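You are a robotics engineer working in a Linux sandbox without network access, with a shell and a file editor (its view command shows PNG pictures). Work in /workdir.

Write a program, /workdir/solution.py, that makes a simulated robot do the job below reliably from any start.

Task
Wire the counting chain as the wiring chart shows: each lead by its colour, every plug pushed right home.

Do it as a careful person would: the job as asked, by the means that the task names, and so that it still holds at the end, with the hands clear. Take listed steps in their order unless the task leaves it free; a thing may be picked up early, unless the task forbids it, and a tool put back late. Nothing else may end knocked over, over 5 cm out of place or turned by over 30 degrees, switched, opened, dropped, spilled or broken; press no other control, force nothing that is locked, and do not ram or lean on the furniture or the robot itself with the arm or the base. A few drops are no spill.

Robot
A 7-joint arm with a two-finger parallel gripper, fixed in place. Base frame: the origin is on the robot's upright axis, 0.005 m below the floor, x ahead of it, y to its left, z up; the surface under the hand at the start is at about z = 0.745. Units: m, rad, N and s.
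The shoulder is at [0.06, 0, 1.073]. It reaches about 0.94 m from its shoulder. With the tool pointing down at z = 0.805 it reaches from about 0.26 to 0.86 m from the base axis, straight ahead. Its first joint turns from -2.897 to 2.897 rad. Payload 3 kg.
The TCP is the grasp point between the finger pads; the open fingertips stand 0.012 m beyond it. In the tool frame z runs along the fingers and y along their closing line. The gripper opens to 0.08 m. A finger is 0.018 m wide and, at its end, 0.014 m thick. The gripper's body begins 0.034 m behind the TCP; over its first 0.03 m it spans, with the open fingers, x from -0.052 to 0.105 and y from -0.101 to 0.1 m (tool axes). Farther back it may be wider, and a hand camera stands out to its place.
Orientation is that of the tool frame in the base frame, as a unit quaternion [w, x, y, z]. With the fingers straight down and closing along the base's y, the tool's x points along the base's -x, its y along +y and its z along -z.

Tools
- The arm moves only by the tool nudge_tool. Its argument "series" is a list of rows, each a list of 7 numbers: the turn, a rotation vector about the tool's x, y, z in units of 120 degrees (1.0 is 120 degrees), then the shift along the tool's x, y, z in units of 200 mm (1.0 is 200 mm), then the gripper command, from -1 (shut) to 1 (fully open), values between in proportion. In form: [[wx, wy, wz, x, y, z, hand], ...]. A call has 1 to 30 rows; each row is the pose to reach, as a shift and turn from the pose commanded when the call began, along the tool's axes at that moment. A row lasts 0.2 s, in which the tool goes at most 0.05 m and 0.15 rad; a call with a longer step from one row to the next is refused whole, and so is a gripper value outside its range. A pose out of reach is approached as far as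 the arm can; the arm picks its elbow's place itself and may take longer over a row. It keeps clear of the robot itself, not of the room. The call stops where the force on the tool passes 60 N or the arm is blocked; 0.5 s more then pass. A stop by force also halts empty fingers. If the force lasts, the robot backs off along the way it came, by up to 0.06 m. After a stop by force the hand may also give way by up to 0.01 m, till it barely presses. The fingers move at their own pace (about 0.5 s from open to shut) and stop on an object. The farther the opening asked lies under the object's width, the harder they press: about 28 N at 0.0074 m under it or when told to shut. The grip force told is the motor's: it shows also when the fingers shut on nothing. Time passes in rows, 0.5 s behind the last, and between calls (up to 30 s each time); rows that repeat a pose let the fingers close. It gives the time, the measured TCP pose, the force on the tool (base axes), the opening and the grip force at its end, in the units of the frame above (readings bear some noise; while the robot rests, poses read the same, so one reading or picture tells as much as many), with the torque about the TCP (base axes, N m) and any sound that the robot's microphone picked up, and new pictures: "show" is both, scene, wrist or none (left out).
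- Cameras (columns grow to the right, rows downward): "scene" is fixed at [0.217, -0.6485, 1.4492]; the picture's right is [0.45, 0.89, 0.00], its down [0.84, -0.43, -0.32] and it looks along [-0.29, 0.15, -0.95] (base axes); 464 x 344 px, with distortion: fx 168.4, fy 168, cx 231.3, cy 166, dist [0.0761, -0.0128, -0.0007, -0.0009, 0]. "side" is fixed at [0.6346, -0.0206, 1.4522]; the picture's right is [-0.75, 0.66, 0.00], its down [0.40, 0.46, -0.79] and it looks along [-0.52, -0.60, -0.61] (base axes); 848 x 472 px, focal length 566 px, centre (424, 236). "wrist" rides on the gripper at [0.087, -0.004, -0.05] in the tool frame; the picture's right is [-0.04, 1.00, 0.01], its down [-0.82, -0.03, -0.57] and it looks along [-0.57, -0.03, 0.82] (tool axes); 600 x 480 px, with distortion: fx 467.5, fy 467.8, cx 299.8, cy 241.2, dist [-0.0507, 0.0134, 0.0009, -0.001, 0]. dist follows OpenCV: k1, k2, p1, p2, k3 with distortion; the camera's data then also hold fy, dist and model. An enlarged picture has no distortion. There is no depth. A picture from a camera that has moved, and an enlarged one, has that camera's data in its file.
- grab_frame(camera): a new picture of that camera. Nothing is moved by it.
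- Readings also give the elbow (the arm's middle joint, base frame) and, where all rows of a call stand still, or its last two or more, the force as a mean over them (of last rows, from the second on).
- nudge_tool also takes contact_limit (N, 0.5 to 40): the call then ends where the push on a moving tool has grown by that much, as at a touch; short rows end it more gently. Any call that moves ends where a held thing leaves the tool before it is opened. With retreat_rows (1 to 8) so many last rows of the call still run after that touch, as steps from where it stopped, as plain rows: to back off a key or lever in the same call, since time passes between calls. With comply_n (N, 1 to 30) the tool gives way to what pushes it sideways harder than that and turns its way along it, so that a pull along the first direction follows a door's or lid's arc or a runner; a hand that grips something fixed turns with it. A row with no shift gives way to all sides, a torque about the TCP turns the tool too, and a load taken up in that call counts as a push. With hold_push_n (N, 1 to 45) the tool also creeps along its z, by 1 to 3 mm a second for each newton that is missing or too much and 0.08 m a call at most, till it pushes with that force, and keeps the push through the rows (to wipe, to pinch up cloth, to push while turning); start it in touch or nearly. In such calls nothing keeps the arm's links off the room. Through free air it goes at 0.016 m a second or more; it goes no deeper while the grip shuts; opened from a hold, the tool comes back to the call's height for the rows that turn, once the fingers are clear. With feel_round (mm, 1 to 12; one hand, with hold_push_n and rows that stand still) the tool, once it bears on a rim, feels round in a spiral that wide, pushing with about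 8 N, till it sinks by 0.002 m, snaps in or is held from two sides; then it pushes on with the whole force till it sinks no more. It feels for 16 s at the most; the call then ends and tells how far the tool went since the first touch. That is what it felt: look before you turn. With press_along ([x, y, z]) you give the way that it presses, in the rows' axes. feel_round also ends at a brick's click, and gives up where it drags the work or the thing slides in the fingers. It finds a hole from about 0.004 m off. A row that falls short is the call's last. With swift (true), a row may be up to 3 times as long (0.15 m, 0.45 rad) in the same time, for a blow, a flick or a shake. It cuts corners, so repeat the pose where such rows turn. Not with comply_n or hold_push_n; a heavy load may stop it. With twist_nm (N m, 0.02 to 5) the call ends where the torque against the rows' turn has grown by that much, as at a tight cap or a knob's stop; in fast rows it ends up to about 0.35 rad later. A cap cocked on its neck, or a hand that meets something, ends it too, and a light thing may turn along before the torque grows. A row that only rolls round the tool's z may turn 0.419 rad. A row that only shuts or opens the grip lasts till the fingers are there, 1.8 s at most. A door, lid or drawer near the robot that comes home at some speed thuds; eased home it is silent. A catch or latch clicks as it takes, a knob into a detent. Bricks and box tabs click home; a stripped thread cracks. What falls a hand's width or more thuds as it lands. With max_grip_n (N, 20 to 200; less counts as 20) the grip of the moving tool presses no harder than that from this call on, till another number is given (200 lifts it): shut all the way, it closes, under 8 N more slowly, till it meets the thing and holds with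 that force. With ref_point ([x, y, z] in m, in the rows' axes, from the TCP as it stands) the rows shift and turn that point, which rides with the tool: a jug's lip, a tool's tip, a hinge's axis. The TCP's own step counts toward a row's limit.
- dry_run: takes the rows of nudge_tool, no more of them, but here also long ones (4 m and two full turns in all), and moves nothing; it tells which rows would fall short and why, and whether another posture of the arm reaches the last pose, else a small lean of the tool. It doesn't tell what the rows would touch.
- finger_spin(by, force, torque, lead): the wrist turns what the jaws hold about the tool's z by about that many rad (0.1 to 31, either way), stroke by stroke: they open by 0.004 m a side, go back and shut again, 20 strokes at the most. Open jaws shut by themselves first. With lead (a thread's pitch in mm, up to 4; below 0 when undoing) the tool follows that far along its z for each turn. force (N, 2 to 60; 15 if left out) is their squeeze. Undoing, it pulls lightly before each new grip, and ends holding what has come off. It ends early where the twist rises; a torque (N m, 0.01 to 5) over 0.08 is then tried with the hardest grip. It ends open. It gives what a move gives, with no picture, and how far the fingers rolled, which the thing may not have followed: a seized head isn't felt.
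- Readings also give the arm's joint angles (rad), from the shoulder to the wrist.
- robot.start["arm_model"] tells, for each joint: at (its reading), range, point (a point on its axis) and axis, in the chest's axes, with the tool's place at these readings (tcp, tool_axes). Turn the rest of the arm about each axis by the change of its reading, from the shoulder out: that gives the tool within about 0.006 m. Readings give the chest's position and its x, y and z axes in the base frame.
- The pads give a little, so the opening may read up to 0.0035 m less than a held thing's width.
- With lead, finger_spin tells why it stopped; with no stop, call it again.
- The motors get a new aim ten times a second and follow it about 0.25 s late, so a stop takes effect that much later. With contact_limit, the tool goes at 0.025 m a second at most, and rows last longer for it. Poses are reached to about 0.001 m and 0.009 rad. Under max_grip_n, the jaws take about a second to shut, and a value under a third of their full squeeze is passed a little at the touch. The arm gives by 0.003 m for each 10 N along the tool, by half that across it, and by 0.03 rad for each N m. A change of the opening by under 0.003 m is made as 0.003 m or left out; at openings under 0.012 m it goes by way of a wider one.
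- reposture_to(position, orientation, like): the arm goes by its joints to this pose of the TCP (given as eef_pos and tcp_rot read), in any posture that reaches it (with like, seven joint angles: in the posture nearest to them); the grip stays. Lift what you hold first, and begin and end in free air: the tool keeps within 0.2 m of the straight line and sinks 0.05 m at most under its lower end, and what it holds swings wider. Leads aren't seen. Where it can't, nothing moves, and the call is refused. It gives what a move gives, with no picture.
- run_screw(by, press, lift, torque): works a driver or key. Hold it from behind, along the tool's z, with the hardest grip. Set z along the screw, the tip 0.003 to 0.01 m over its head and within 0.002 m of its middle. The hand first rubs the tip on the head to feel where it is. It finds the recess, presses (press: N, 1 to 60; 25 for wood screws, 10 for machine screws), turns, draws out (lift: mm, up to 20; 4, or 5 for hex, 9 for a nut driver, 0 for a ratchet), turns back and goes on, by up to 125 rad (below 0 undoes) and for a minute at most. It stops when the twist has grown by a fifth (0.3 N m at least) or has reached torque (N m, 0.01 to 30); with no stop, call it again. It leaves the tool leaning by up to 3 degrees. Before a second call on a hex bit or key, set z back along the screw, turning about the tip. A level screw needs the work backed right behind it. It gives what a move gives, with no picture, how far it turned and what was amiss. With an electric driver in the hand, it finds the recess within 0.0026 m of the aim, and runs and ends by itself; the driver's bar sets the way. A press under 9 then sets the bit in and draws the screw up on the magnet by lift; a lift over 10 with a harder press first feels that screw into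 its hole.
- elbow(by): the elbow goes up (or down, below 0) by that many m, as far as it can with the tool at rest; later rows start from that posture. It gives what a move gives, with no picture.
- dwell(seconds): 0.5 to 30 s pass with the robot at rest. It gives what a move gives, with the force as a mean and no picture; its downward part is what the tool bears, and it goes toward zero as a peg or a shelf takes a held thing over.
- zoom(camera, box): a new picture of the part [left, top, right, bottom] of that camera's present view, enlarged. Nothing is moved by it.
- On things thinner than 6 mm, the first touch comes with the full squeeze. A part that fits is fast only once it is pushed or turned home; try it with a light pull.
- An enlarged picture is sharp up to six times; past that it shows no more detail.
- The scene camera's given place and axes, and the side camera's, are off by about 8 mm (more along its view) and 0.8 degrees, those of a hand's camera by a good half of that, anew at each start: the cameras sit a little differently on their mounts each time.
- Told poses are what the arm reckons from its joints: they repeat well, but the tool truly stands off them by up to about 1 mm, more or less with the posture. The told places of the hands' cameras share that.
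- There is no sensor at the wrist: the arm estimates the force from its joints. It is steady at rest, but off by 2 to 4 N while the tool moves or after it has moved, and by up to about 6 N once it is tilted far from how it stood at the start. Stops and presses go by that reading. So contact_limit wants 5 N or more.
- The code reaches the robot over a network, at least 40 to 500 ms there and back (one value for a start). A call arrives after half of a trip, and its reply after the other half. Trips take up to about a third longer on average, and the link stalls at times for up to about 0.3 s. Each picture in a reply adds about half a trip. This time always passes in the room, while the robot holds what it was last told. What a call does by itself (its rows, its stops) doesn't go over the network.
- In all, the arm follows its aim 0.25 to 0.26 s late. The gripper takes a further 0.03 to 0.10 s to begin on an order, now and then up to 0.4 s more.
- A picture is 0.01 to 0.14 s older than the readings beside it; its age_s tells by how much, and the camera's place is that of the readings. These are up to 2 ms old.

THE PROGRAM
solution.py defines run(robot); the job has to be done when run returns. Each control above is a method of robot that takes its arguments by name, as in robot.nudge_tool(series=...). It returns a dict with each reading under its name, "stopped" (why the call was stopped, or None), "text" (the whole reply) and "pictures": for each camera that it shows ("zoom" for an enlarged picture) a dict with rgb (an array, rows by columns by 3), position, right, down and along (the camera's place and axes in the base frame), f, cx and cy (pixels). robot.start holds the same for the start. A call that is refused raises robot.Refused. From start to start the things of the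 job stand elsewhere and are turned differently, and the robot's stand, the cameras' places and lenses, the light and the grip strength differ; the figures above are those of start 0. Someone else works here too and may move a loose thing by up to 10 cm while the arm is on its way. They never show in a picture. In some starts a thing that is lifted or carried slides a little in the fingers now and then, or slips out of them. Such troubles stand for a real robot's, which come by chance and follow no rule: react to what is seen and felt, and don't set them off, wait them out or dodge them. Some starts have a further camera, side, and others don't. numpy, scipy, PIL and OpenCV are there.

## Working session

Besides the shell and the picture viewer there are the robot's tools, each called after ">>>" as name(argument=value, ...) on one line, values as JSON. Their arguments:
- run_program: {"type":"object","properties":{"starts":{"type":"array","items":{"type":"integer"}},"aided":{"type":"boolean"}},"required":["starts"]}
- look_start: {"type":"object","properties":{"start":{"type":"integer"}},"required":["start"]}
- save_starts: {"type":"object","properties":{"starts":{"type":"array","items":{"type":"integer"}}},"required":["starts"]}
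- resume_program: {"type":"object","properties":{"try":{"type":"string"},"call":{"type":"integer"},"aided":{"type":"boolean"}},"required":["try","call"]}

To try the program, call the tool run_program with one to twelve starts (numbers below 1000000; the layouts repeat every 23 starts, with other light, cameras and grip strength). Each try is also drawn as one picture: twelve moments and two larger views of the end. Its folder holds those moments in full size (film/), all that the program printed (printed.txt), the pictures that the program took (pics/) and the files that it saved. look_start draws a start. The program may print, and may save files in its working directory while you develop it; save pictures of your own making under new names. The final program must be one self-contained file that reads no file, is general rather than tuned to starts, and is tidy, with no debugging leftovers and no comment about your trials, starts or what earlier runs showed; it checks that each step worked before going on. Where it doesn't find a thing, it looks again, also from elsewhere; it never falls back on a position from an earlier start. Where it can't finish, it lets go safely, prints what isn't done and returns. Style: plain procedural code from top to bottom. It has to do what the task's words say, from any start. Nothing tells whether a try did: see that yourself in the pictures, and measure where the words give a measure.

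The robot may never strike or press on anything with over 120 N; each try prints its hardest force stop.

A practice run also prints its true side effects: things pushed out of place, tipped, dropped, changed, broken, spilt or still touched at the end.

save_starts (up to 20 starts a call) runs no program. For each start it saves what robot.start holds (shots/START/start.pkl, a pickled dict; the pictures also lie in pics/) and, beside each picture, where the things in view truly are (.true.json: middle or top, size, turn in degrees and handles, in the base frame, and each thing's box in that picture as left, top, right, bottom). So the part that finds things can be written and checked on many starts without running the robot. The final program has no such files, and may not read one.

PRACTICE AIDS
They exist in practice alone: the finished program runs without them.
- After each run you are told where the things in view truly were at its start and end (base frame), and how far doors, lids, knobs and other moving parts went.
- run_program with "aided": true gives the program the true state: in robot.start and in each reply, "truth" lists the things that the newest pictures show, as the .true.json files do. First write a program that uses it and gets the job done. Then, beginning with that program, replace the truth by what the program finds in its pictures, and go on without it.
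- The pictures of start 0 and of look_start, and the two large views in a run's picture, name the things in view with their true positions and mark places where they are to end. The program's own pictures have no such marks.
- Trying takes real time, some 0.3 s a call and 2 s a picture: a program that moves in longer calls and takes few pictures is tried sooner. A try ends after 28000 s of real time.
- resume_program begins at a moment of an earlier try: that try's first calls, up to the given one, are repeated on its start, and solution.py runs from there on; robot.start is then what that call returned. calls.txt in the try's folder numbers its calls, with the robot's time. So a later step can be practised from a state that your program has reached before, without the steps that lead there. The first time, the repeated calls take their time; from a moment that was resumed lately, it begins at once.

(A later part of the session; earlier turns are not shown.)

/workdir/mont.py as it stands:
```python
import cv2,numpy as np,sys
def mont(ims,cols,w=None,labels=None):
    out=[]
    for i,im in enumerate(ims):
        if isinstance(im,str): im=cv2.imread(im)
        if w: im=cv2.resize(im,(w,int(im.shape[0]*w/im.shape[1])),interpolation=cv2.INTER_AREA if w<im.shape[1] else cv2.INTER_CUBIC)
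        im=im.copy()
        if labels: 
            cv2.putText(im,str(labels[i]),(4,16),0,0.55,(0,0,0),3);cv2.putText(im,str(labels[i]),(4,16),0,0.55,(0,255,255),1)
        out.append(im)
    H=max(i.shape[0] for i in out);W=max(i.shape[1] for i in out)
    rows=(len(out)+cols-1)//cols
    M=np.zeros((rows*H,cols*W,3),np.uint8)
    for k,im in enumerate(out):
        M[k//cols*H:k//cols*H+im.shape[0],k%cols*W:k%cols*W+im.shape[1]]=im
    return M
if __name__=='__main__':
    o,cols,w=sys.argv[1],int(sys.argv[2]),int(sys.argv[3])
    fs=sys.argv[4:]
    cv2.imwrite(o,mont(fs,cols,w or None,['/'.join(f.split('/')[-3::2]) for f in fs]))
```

View /workdir/v/a.jpg

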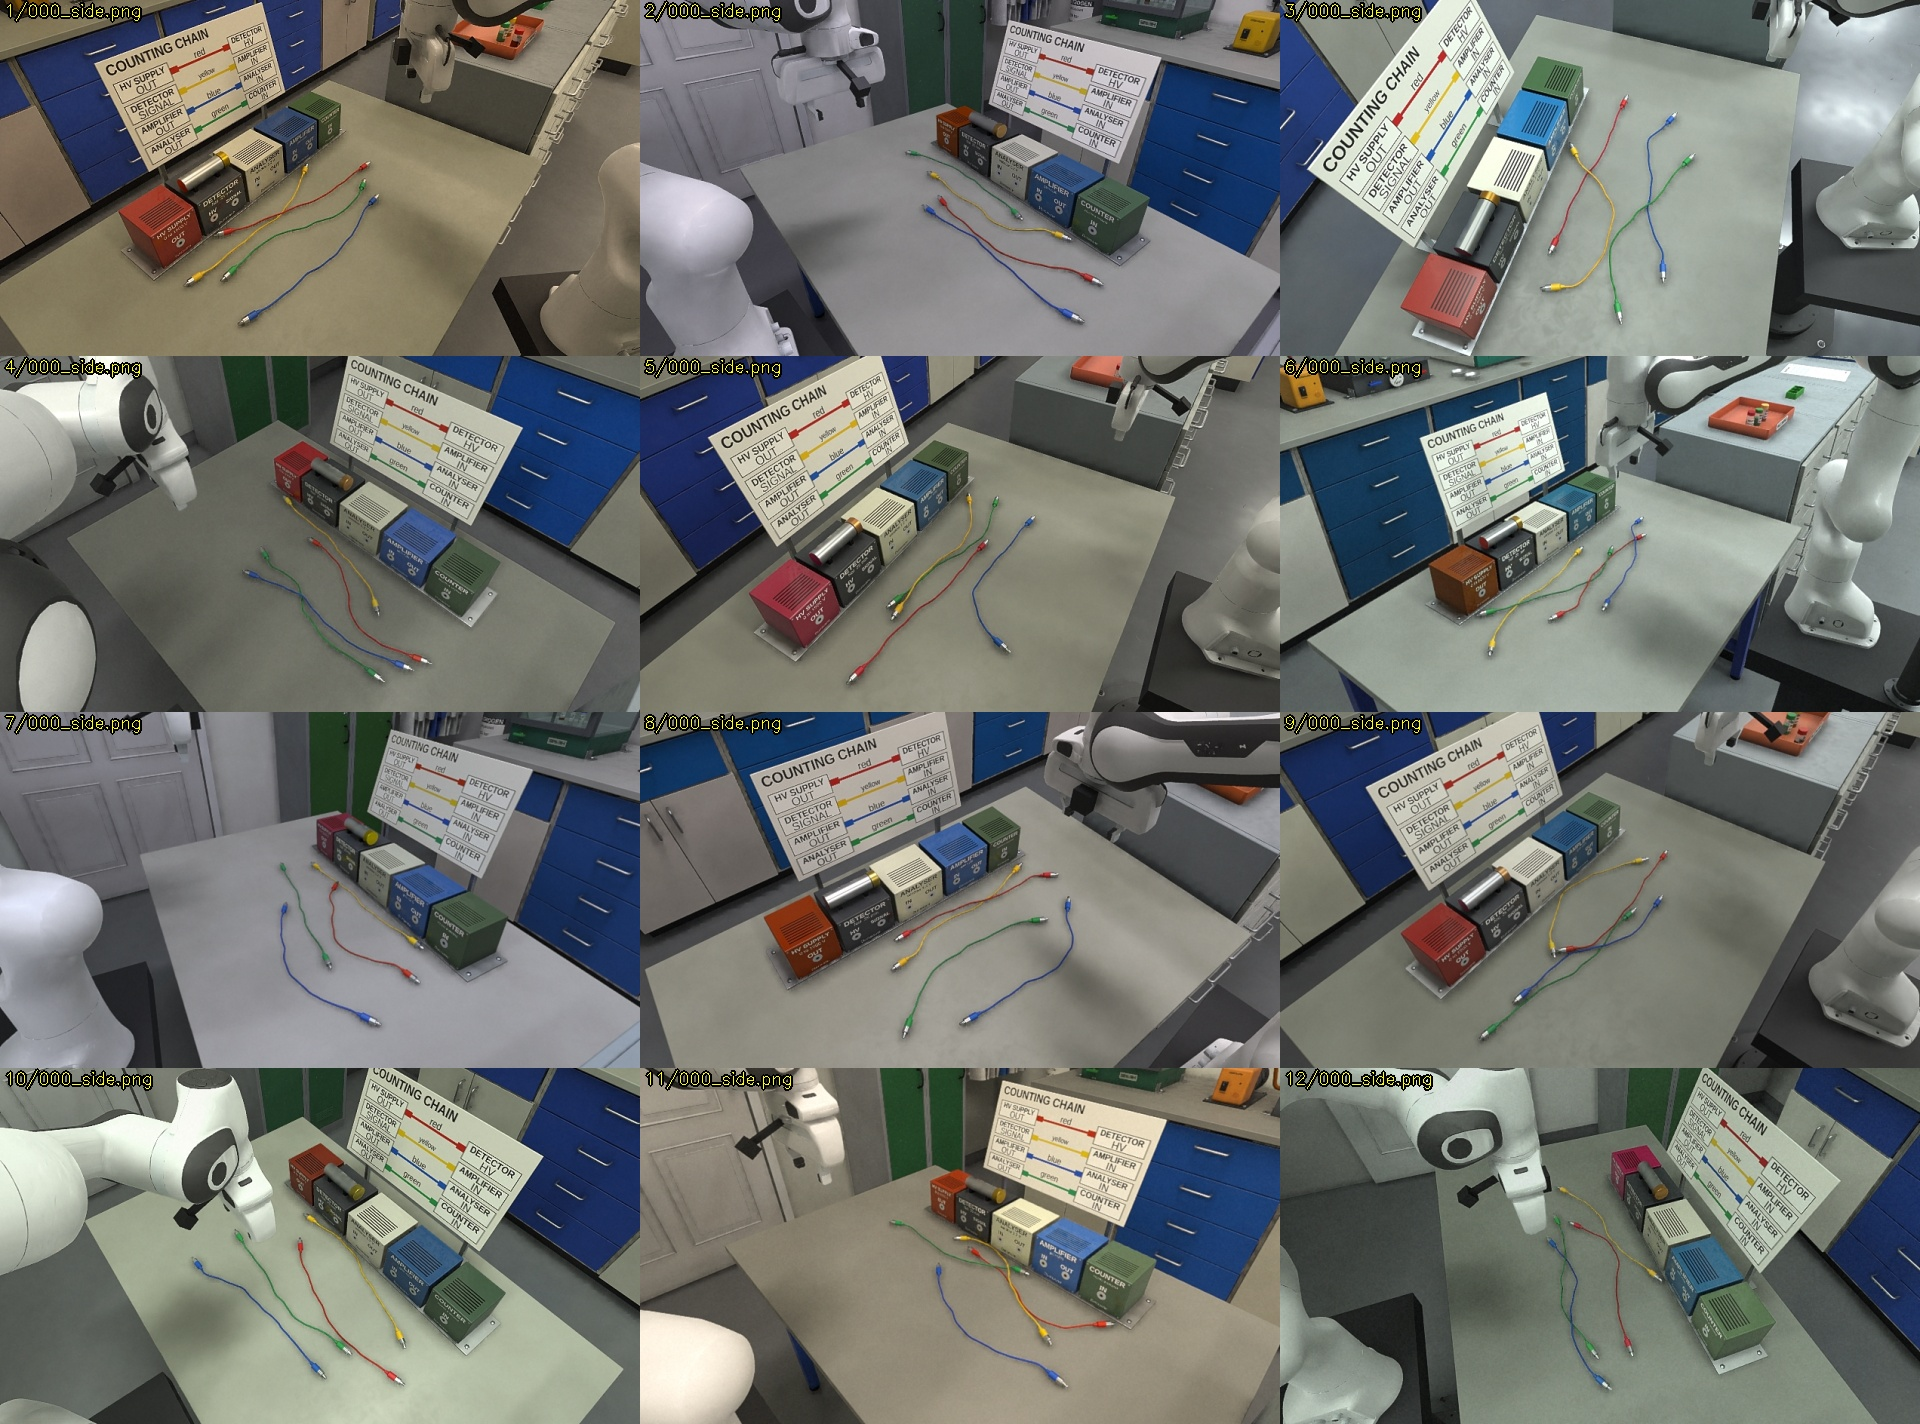

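View /workdir/v/b.jpg

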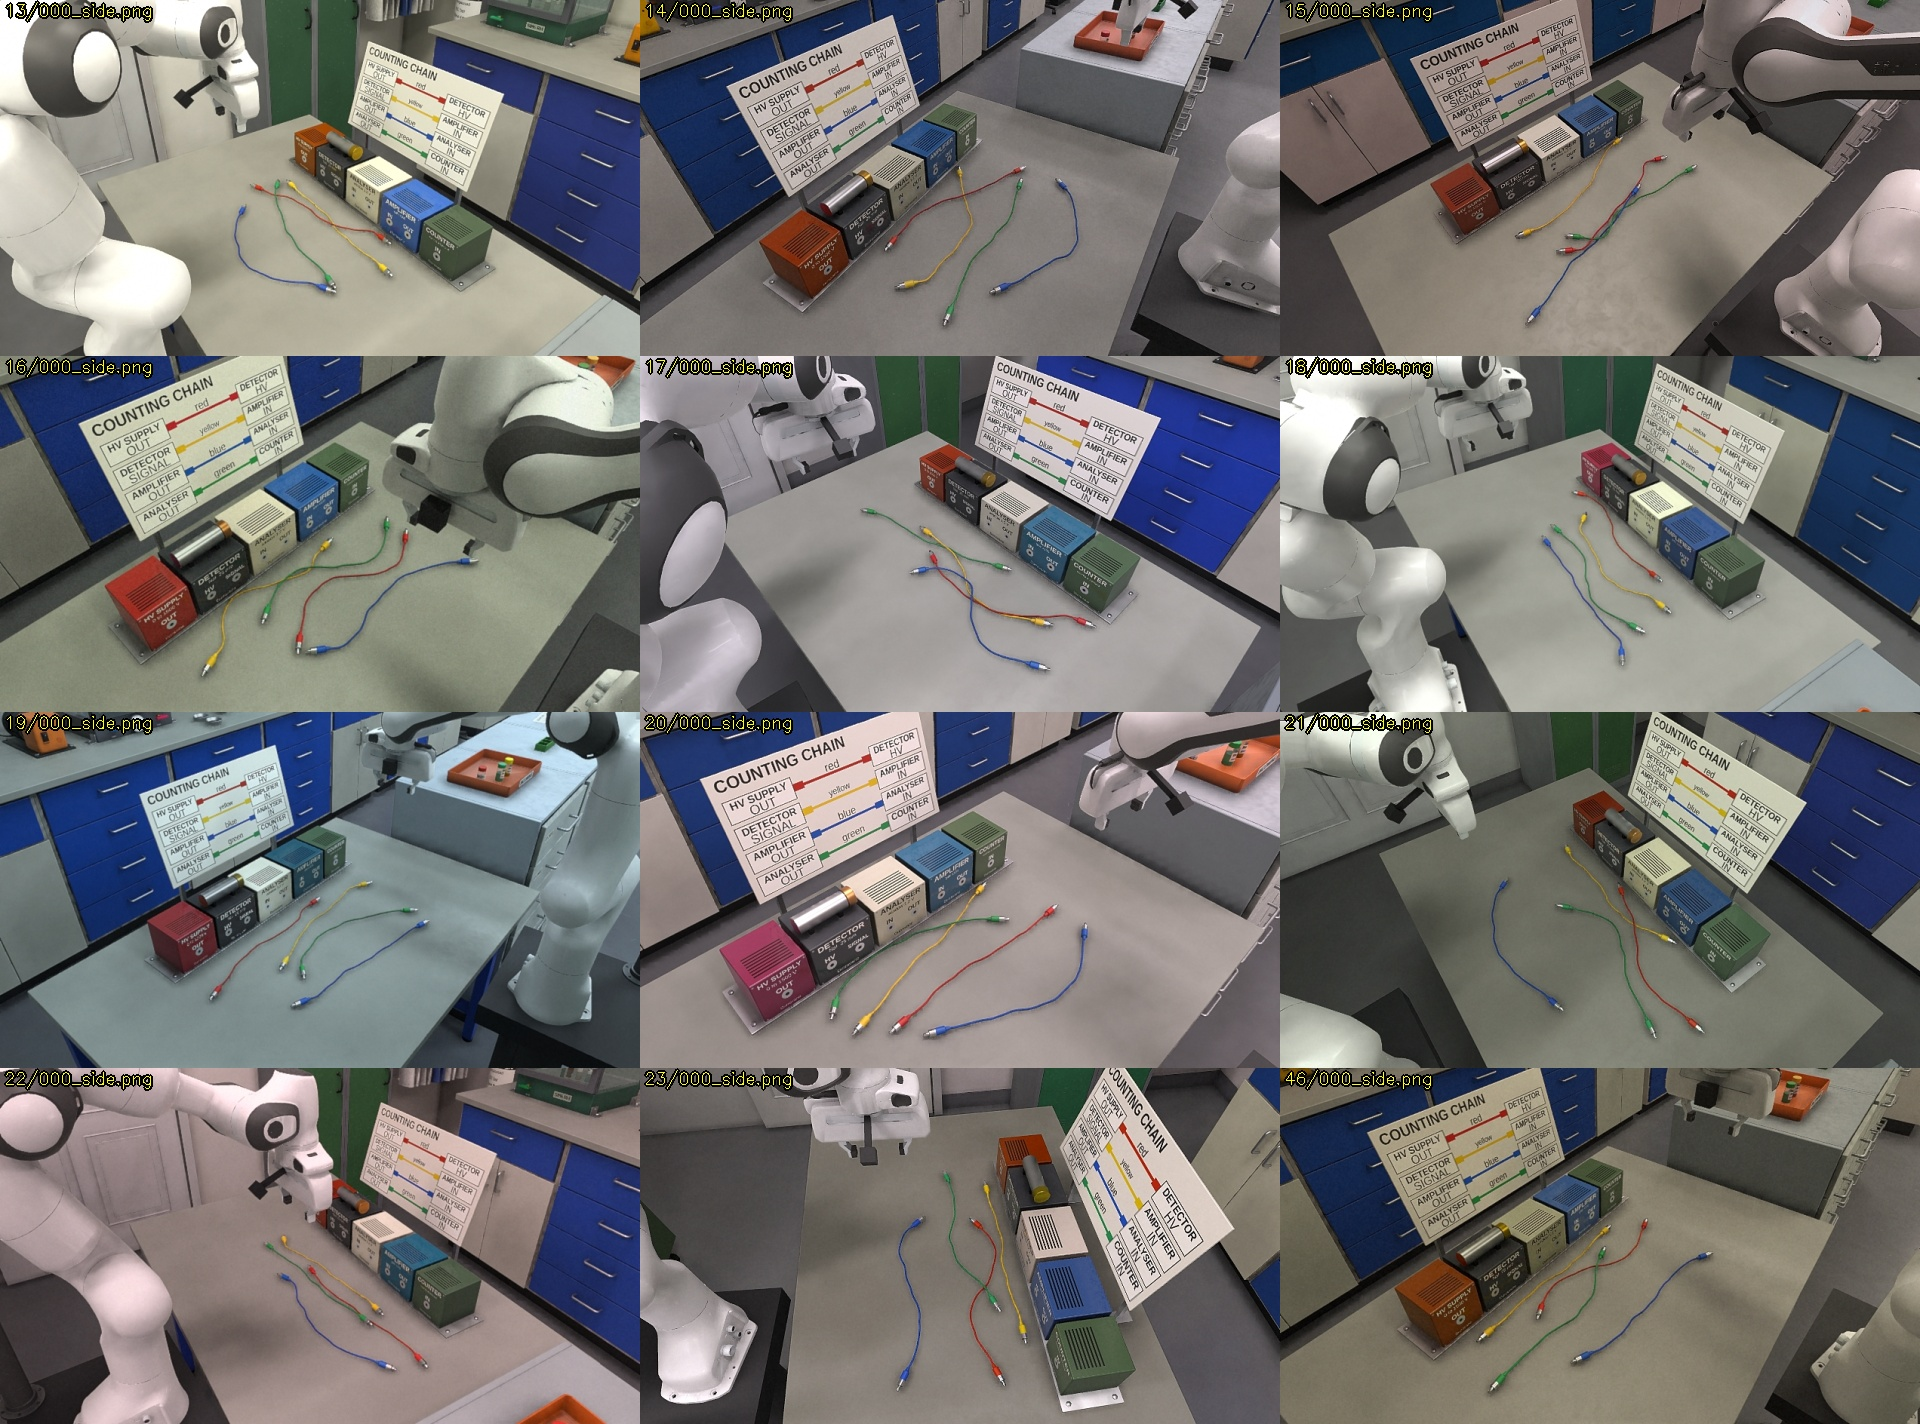

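View /workdir/v/c.jpg

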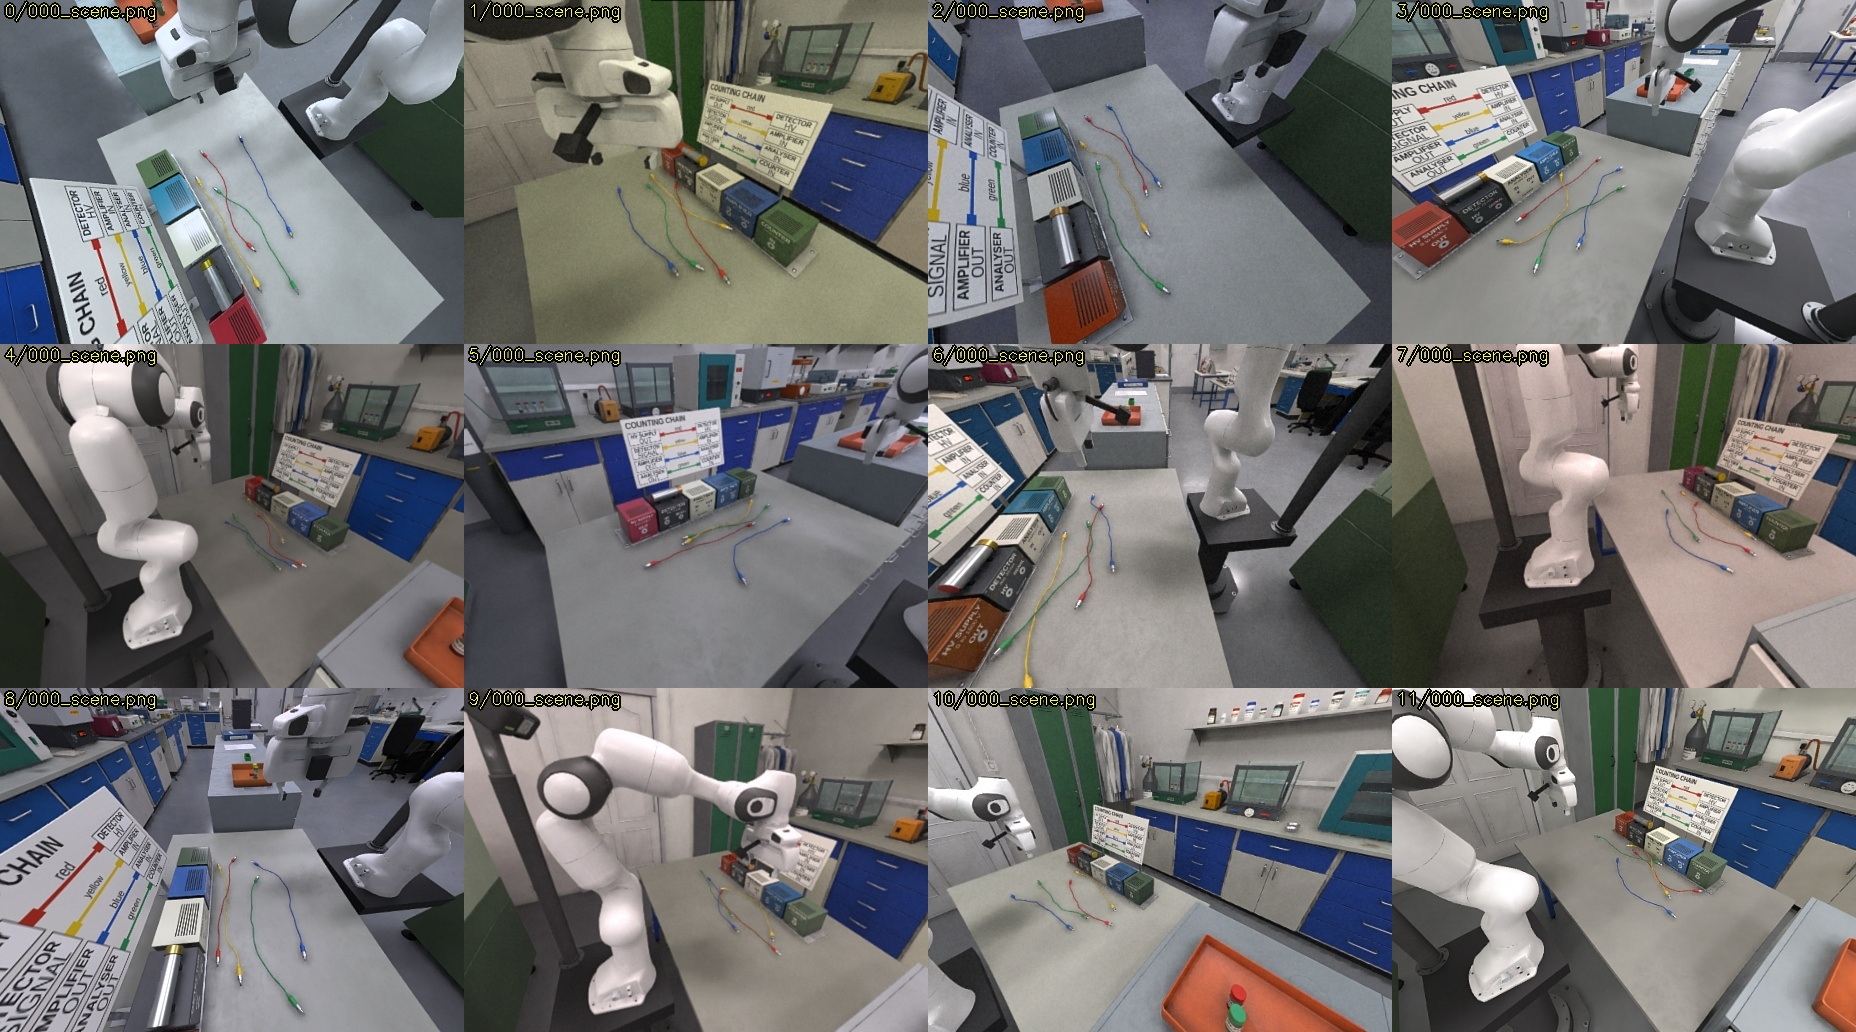

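```bash
cd /workdir; cat > plot0.py <<'E'
import pickle,numpy as np,json,glob,cv2
from mont import mont
ims=[];lab=[]
col=dict(red=(0,0,255),yellow=(0,200,255),blue=(255,0,0),green=(0,160,0))
for i in sorted(int(x.split('/')[1]) for x in glob.glob('shots/*')):
    s=pickle.load(open(f'shots/{i}/start.pkl','rb'))
    T=json.load(open(f'shots/{i}/pics/000_side.true.json'))['things']
    im=np.full((270,240,3),255,np.uint8)
    P=lambda p:(int(50+p[0]*170),int(115-p[1]*170))
    cv2.circle(im,P((.06,0)),6,(0,0,0),1);cv2.circle(im,P((.06,0)),int(.8*170),(200,200,200),1)
    cv2.circle(im,P(s['eef_pos']),4,(0,0,0),-1)
    r=[]
    for t in T:
        c=col.get(t['name'].split()[0])
        if c is None: print(t['name']);continue
        if 'plug' in t['name']:
            cv2.circle(im,P(t['centre']),2,c,-1); r.append((np.hypot(t['centre'][0]-.06,t['centre'][1]),t['centre'][2],t['tilt']))
        else: cv2.line(im,P(t['corners'][0]),P(t['corners'][2]),c,1)
    r=np.array(r);w=s['pictures']['wrist']
    print(i,len(r),r.min(0).round(3),r.max(0).round(3),(w['position']-s['eef_pos']).round(3),w['along'].round(2),w['f'],w['rgb'].shape,s['pictures']['scene']['f'])
    ims.append(im);lab.append(i)
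cv2.imwrite('v/a.png',mont(ims,7,None,lab))
E
python3 plot0.py
```

```text
0 8 [ 0.452  0.752 89.   ] [ 0.758  0.752 90.   ] [-0.087 -0.006  0.05 ] [ 0.57 -0.03 -0.82] 467.5 (480, 600, 3) 168.4
1 8 [ 0.51   0.749 90.   ] [ 0.791  0.749 90.   ] [-0.092 -0.006  0.045] [ 0.59 -0.07 -0.81] 428.2 (480, 600, 3) 206.5
2 8 [ 0.517  0.749 90.   ] [ 0.748  0.749 90.   ] [-0.094 -0.001  0.05 ] [ 0.53  0.04 -0.85] 498.2 (480, 600, 3) 168.6
3 8 [ 0.381  0.756 89.   ] [ 0.704  0.756 90.   ] [-0.085 -0.003  0.045] [ 0.53  0.03 -0.85] 489.3 (480, 600, 3) 188.4
4 8 [ 0.454  0.748 90.   ] [ 0.837  0.748 90.   ] [-0.085  0.004  0.045] [ 0.56 -0.01 -0.83] 464.7 (480, 600, 3) 211.7
sample vial
5 8 [ 0.473  0.747 89.   ] [ 0.776  0.747 90.   ] [-0.086 -0.002  0.048] [ 0.57  0.02 -0.82] 470.3 (480, 600, 3) 207.6
6 8 [ 0.531  0.756 89.   ] [ 0.835  0.756 90.   ] [-0.089 -0.001  0.047] [ 0.58 -0.06 -0.81] 480.8 (480, 600, 3) 180.2
7 8 [ 0.481  0.752 90.   ] [ 0.765  0.752 90.   ] [-0.088  0.004  0.049] [ 0.57 -0.02 -0.82] 434.6 (480, 600, 3) 235.7
8 8 [ 0.487  0.756 90.   ] [ 0.726  0.756 90.   ] [-0.089 -0.005  0.047] [ 0.59  0.   -0.8 ] 448.0 (480, 600, 3) 151.1
9 8 [ 0.463  0.749 90.   ] [ 0.785  0.749 90.   ] [-0.087 -0.     0.048] [ 0.5  -0.06 -0.87] 422.9 (480, 600, 3) 191.9
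10 8 [ 0.381  0.74  90.   ] [ 0.737  0.74  90.   ] [-0.092 -0.004  0.047] [ 0.6   0.05 -0.8 ] 500.3 (480, 600, 3) 185.4
11 8 [ 0.573  0.756 90.   ] [ 0.777  0.756 90.   ] [-0.082 -0.003  0.043] [ 0.62  0.04 -0.78] 429.3 (480, 600, 3) 211.3
12 8 [ 0.487  0.738 90.   ] [ 0.734  0.738 90.   ] [-0.087  0.002  0.046] [ 0.53  0.   -0.85] 458.4 (480, 600, 3) 223.2
13 8 [ 0.441  0.741 89.   ] [ 0.762  0.741 90.   ] [-0.09   0.     0.044] [ 0.53 -0.01 -0.85] 423.8 (480, 600, 3) 193.6
sample vial
14 8 [ 0.397  0.745 90.   ] [ 0.731  0.745 90.   ] [-0.09  -0.005  0.046] [ 0.55 -0.06 -0.83] 498.0 (480, 600, 3) 178.3
15 8 [ 0.462  0.738 89.   ] [ 0.705  0.738 90.   ] [-0.089 -0.006  0.049] [ 0.52 -0.04 -0.85] 466.3 (480, 600, 3) 200.1
16 8 [ 0.445  0.75  90.   ] [ 0.737  0.75  90.   ] [-0.088  0.002  0.047] [ 0.56 -0.03 -0.83] 435.8 (480, 600, 3) 210.4
17 8 [ 0.519  0.751 86.   ] [ 0.723  0.752 90.   ] [-0.089  0.004  0.05 ] [ 0.5  -0.05 -0.87] 481.1 (480, 600, 3) 174.5
18 8 [ 0.452  0.756 90.   ] [ 0.766  0.756 90.   ] [-0.093  0.005  0.046] [ 0.49  0.01 -0.87] 420.2 (480, 600, 3) 197.1
19 8 [ 0.369  0.757 90.   ] [ 0.784  0.757 90.   ] [-0.088  0.004  0.046] [ 0.6   0.05 -0.8 ] 429.7 (480, 600, 3) 187.2
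20 8 [ 0.492  0.741 90.   ] [ 0.764  0.741 90.   ] [-0.088  0.003  0.048] [ 0.63  0.04 -0.78] 441.7 (480, 600, 3) 179.9
21 8 [ 0.378  0.748 90.   ] [ 0.77   0.748 90.   ] [-0.083 -0.007  0.044] [ 0.62  0.03 -0.78] 455.2 (480, 600, 3) 196.0
22 8 [ 0.512  0.743 90.   ] [ 0.699  0.743 90.   ] [-0.089  0.001  0.046] [ 0.57 -0.04 -0.82] 417.2 (480, 600, 3) 214.9
23 8 [ 0.443  0.752 89.   ] [ 0.758  0.752 90.   ] [-0.086 -0.004  0.047] [ 0.52 -0.06 -0.85] 448.7 (480, 600, 3) 203.1
24 8 [ 0.503  0.749 90.   ] [ 0.791  0.749 90.   ] [-0.087 -0.004  0.048] [ 0.58  0.06 -0.81] 405.9 (480, 600, 3) 224.9
25 8 [ 0.518  0.749 90.   ] [ 0.748  0.749 90.   ] [-0.089  0.002  0.05 ] [ 0.5  -0.06 -0.86] 451.8 (480, 600, 3) 212.0
46 8 [ 0.446  0.752 89.   ] [ 0.758  0.752 90.   ] [-0.088  0.     0.049] [ 0.52 -0.05 -0.85] 448.8 (480, 600, 3) 197.1
47 8 [ 0.507  0.749 90.   ] [ 0.791  0.749 90.   ] [-0.09  -0.002  0.05 ] [ 0.57  0.04 -0.82] 471.4 (480, 600, 3) 189.6
```

View /workdir/v/a.png

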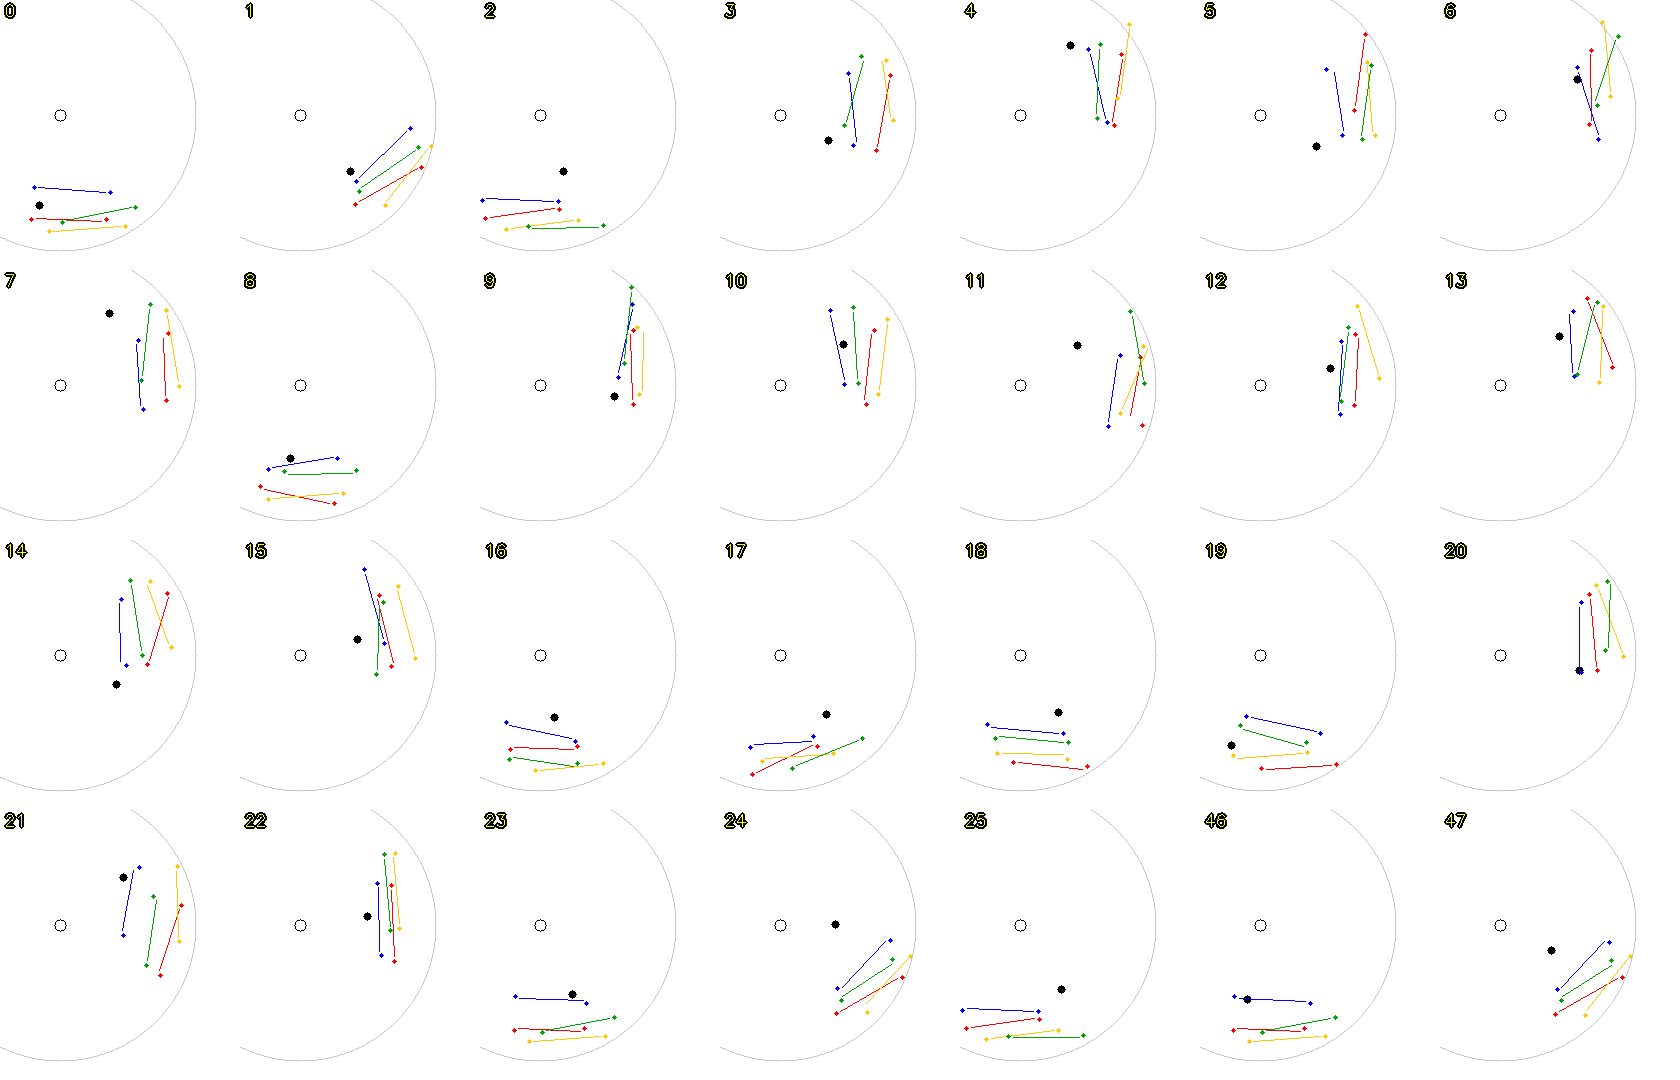

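```bash
cd /workdir; cat > base.py <<'E'
import numpy as np, cv2, pickle
from scipy.spatial.transform import Rotation as Rot
S={}
def pose(r):
    w,x,y,z=r['tcp_rot']
    return np.array(r['eef_pos'],float),Rot.from_quat([x,y,z,w]).as_matrix()
def init(robot):
    S['p'],S['R']=pose(robot.start);S['g']=1.0;S['r']=robot.start
def move(robot,p,R=None,g=None,step=0.045,turn=0.14,hold=0,**kw):
    p=np.array(p,float)
    if R is None:R=S['R']
    if g is not None:S['g']=g
    while True:
        d=S['R'].T@(p-S['p']);w=Rot.from_matrix(S['R'].T@R).as_rotvec()
        n=max(1,int(np.ceil(max(np.linalg.norm(d)/step,np.linalg.norm(w)/turn))))
        m=min(n,30-hold)
        rows=[[*(w*k/n/np.radians(120)),*(d*k/n/0.2),S['g']] for k in range(1,m+1)]
        rows+=[rows[-1]]*hold
        k2=dict(kw)
        if m<n:k2.pop('show',None)
        r=robot.nudge_tool(series=[[float(x) for x in q] for q in rows],**k2)
        S['p']=S['p']+S['R']@d*m/n;S['R']=S['R']@Rot.from_rotvec(w*m/n).as_matrix();S['r']=r
        pm,Rm=pose(r)
        print('move',p.round(4),'err',((pm-S['p'])*1000).round(1),np.degrees(Rot.from_matrix(S['R'].T@Rm).as_rotvec()).round(2),r['stopped'],r['force'],r['grip_width'],r['joint angles'])
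        if r['stopped'] or np.linalg.norm(pm-S['p'])>0.02:
            print(r['text']);S['p'],S['R']=pm,Rm;return r
        if m==n:return r
def toolR(heading,tilt):
    """tool -x points along heading when upright; tilt>0 leans the fingers toward heading"""
    h=np.array([np.cos(heading),np.sin(heading),0]);u=np.array([0,0,1.])
    z=-u*np.cos(tilt)+h*np.sin(tilt);x=-h*np.cos(tilt)-u*np.sin(tilt)
    return np.column_stack([x,np.cross(z,x),z])
E
cat > e1.py <<'E'
def run(robot):
    init(robot)
    H=-np.pi/2
    robot.zoom(camera='side',box=[130,220,340,390])
    r=move(robot,[0.2,-0.58,1.0],toolR(H,0),show='wrist');print(r['text'])
    r=move(robot,[0.2,-0.62,0.88],toolR(H,0.35),show='wrist')
    robot.grab_frame(camera='side')
    r=move(robot,[0.33,-0.68,0.82],toolR(H,0.35),show='wrist')
    robot.grab_frame(camera='side')
    r=robot.zoom(camera='wrist',box=[150,150,450,390]);print(r['text'],{k:v for k,v in r['pictures']['zoom'].items() if k!='rgb'},r['pictures']['zoom']['rgb'].shape)
    r=move(robot,[0.1,-0.68,0.82],toolR(H,0.35),show='wrist')
    r=move(robot,[0.3,-0.6,0.9],toolR(H,0),g=-1)
    r=move(robot,[0.355,-0.50,0.80],toolR(H,-0.3),show='wrist')
    r=move(robot,[0.3,-0.45,1.05],toolR(H+0.85,0),g=0,show='wrist')
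    robot.grab_frame(camera='side')
E
cat base.py e1.py > solution.py
```

```text
(no output)
```

>>> run_program(starts=[0], aided=true)

```text
start 0: the program ran to its end; ended at 17 s after 12 calls; force stops 0; side effects: none; picture: runs/003_start0/film.png
truly, at the start (base frame, m): red lead middle [0.113, -0.612, 0.748]; red plug middle [0.331, -0.614, 0.752], turned 136.0 degrees; red plug middle [-0.106, -0.614, 0.752], turned 100.0 degrees; yellow lead middle [0.219, -0.669, 0.748]; yellow plug middle [0.444, -0.653, 0.752], turned -94.0 degrees; yellow plug middle [-0.005, -0.686, 0.752], turned -115.0 degrees; blue lead middle [0.131, -0.441, 0.748]; blue plug middle [0.355, -0.456, 0.752], turned 71.0 degrees; blue plug middle [-0.094, -0.425, 0.752], turned -99.0 degrees; green lead middle [0.283, -0.564, 0.748]; green plug middle [0.505, -0.544, 0.752], turned -125.0 degrees; green plug middle [0.074, -0.633, 0.752], turned -157.0 degrees
truly, at the end (base frame, m): red lead middle [0.113, -0.612, 0.748]; red plug middle [0.331, -0.614, 0.752], turned 136.0 degrees; red plug middle [-0.106, -0.614, 0.752], turned 100.0 degrees; yellow lead middle [0.219, -0.669, 0.748]; yellow plug middle [0.444, -0.653, 0.752], turned -94.0 degrees; yellow plug middle [-0.005, -0.686, 0.752], turned -115.0 degrees; blue lead middle [0.131, -0.441, 0.748]; blue plug middle [0.355, -0.456, 0.752], turned 71.0 degrees; blue plug middle [-0.094, -0.425, 0.752], turned -99.0 degrees; green lead middle [0.283, -0.564, 0.748]; green plug middle [0.505, -0.544, 0.752], turned -125.0 degrees; green plug middle [0.074, -0.633, 0.752], turned -157.0 degrees
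move [ 0.2  -0.58  1.  ] err [ 0.2  0.2 -0.6] [ 0.   -0.16  0.16] None [1.4, 1.5, -0.9] 0.08 [-1.445, 0.218, 0.117, 1.979, -0.033, 0.944, 0.262]
clock: 3.4
eef_pos: [0.2002, -0.5798, 0.9994]
tcp_rot: [0.001, 0.708, 0.706, -0.001]
force: [1.4, 1.5, -0.9]
torque: [-0.27, 0.06, 0.13]
grip_width: 0.08
finger_force: 0.0
joint angles: [-1.445, 0.218, 0.117, 1.979, -0.033, 0.944, 0.262]
elbow: [0.088, -0.1461, 1.3638]
joints allow a turn about the tool's z of: [1.745, -4.014]
chest position: [-0.0, 0.0, 1.0729]
chest axes: [[1.0, 0.0, 0.0001], [0.0, 1.0, 0.0], [-0.0001, 0.0, 1.0]]
move [ 0.2  -0.62  0.88] err [0.7 0.  0.2] [-0.04  0.18 -0.24] None [-0.9, 1.9, -1.6] 0.08 [-1.386, 0.435, 0.019, 2.129, -0.312, 0.248, 0.487]
move [ 0.33 -0.68  0.82] err [ 0.1  0.  -0.3] [ 0.05  0.28 -0.17] None [-0.9, 0.4, -1.2] 0.08 [-1.189, 0.784, -0.007, 1.682, -0.339, 0.374, 0.672]
1.98 times; it has an f, cx and cy of its own {'position': array([ 0.3246, -0.5809,  0.8361]), 'right': array([ 0.9994, -0.0339,  0.008 ]), 'down': array([-0.0261, -0.5769,  0.8164]), 'along': array([-0.0231, -0.8162, -0.5775]), 'f': 924.5, 'cx': 299.1, 'cy': 181.8, 'age_s': 0.023} (479, 600, 3)
move [ 0.1  -0.68  0.82] err [ 0.3  0.7 -0.3] [-0.09 -0.06 -0.07] None [0.6, 0.5, -1.5] 0.08 [-1.637, 0.668, 0.105, 1.932, -0.319, 0.202, 0.304]
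move [ 0.3 -0.6  0.9] err [0.7 0.2 0.1] [-0.08  0.08 -0.16] None [-0.7, 0.7, -0.2] 0.0 [-1.421, 0.511, 0.253, 1.831, -0.166, 0.822, 0.482]
move [ 0.355 -0.5    0.8  ] err [-0.5  0.  -0.1] [ 0.31 -0.28  0.13] None [0.4, 1.0, 1.2] 0.0 [-1.372, 0.66, 0.319, 1.871, -0.079, 0.906, 0.539]
move [ 0.3  -0.45  1.05] err [-0.2  0.6 -0.1] [-0.15 -0.07 -0.08] None [-0.1, 0.5, -2.7] 0.04 [-1.48, -0.098, 0.391, 2.232, 0.051, 1.0, -0.4]
```

```bash
cd /workdir; ls runs/003_start0 runs/003_start0/pics; cat runs/003_start0/calls.txt | cut -c1-200; python3 mont.py v/a.jpg 3 600 $(ls runs/003_start0/pics/*.png | grep -v -e 000_ -e side)
```

```text
runs/003_start0:
calls.txt
film
film.png
pics
printed.txt
solution.py

runs/003_start0/pics:
000_scene.json
000_scene.png
000_side.json
000_side.png
000_wrist.json
000_wrist.png
001_zoom.json
001_zoom.png
002_wrist.json
002_wrist.png
003_wrist.json
003_wrist.png
004_side.json
004_side.png
006_wrist.json
006_wrist.png
007_side.json
007_side.png
008_zoom.json
008_zoom.png
009_wrist.json
009_wrist.png
012_wrist.json
012_wrist.png
013_wrist.json
013_wrist.png
014_side.json
014_side.png
1 0.1 s zoom
2 3.4 s nudge_tool
3 4.9 s nudge_tool
4 5.2 s grab_frame
5 6.9 s nudge_tool
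6 7.3 s grab_frame
7 7.7 s zoom
8 9.7 s nudge_tool
9 12.1 s nudge_tool
10 13.7 s nudge_tool
11 15.9 s nudge_tool
12 16.3 s grab_frame
```

View /workdir/v/a.jpg

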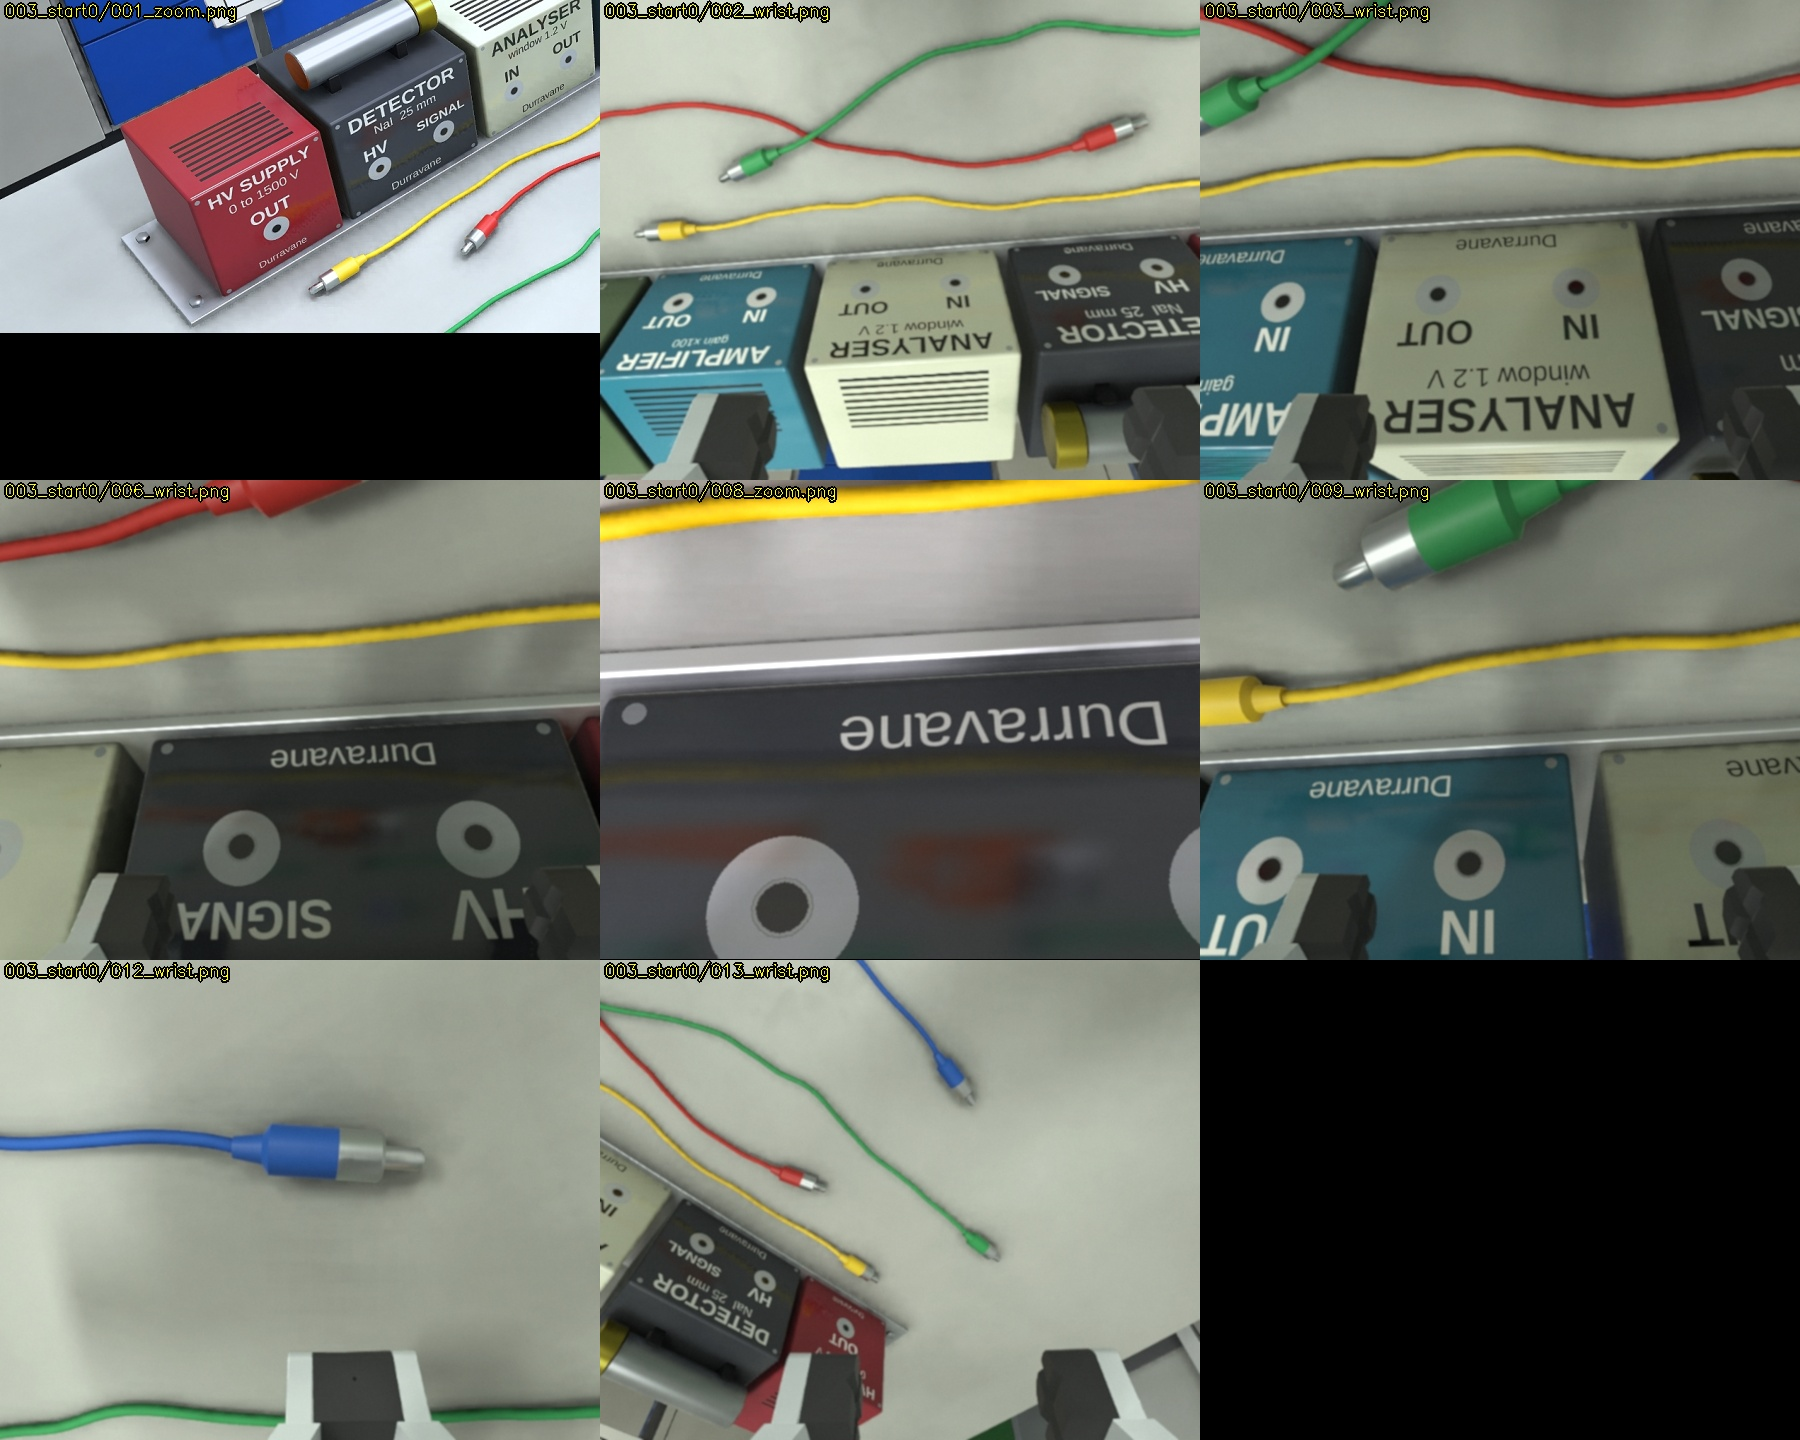

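```bash
cd /workdir; cat > e1.py <<'E'
def proj(c,p):
    d=np.array(p)-c['position'];z=d@c['along']
    return np.array([c['cx']+c['f']*(d@c['right'])/z,c['cy']+c['f']*(d@c['down'])/z])
def run(robot):
    init(robot)
    c=robot.start['pictures']['side']
    p=np.array([0.33,-0.40,1.0])
    v=p-c['position'];v/=np.linalg.norm(v)
    u=np.array([0,0,-1.]);z=u-v*(u@v);z/=np.linalg.norm(z)
    for y,g in ((-v,0.0),(np.cross(z,-v),-0.5),(np.cross(z,-v),-1)):
        R=np.column_stack([np.cross(y,z),y,z])
        move(robot,p,R,g=g,hold=3)
        q=proj(c,p)
        robot.zoom(camera='side',box=[int(q[0]-130),int(q[1]-200),int(q[0]+130),int(q[1]+30)])
        robot.zoom(camera='side',box=[int(q[0]-55),int(q[1]-70),int(q[0]+55),int(q[1]+20)])
    H=-np.pi/2
    for x in (0.45,0.3,0.15,0.0,-0.1):
        r=move(robot,[x,-0.60,0.92],toolR(H,0.35),show='wrist')
        robot.zoom(camera='wrist',box=[0,0,600,480])
    for x in (-0.05,0.1,0.25,0.4):
        r=move(robot,[x,-0.66,0.85],toolR(H,0.5),show='wrist')
        robot.zoom(camera='wrist',box=[0,0,600,480])
    r=move(robot,[0.2,-0.5,1.05],toolR(H,0.7),show='wrist')
    robot.zoom(camera='wrist',box=[0,0,600,480])
E
cat base.py e1.py > solution.py
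```

```text
(no output)
```

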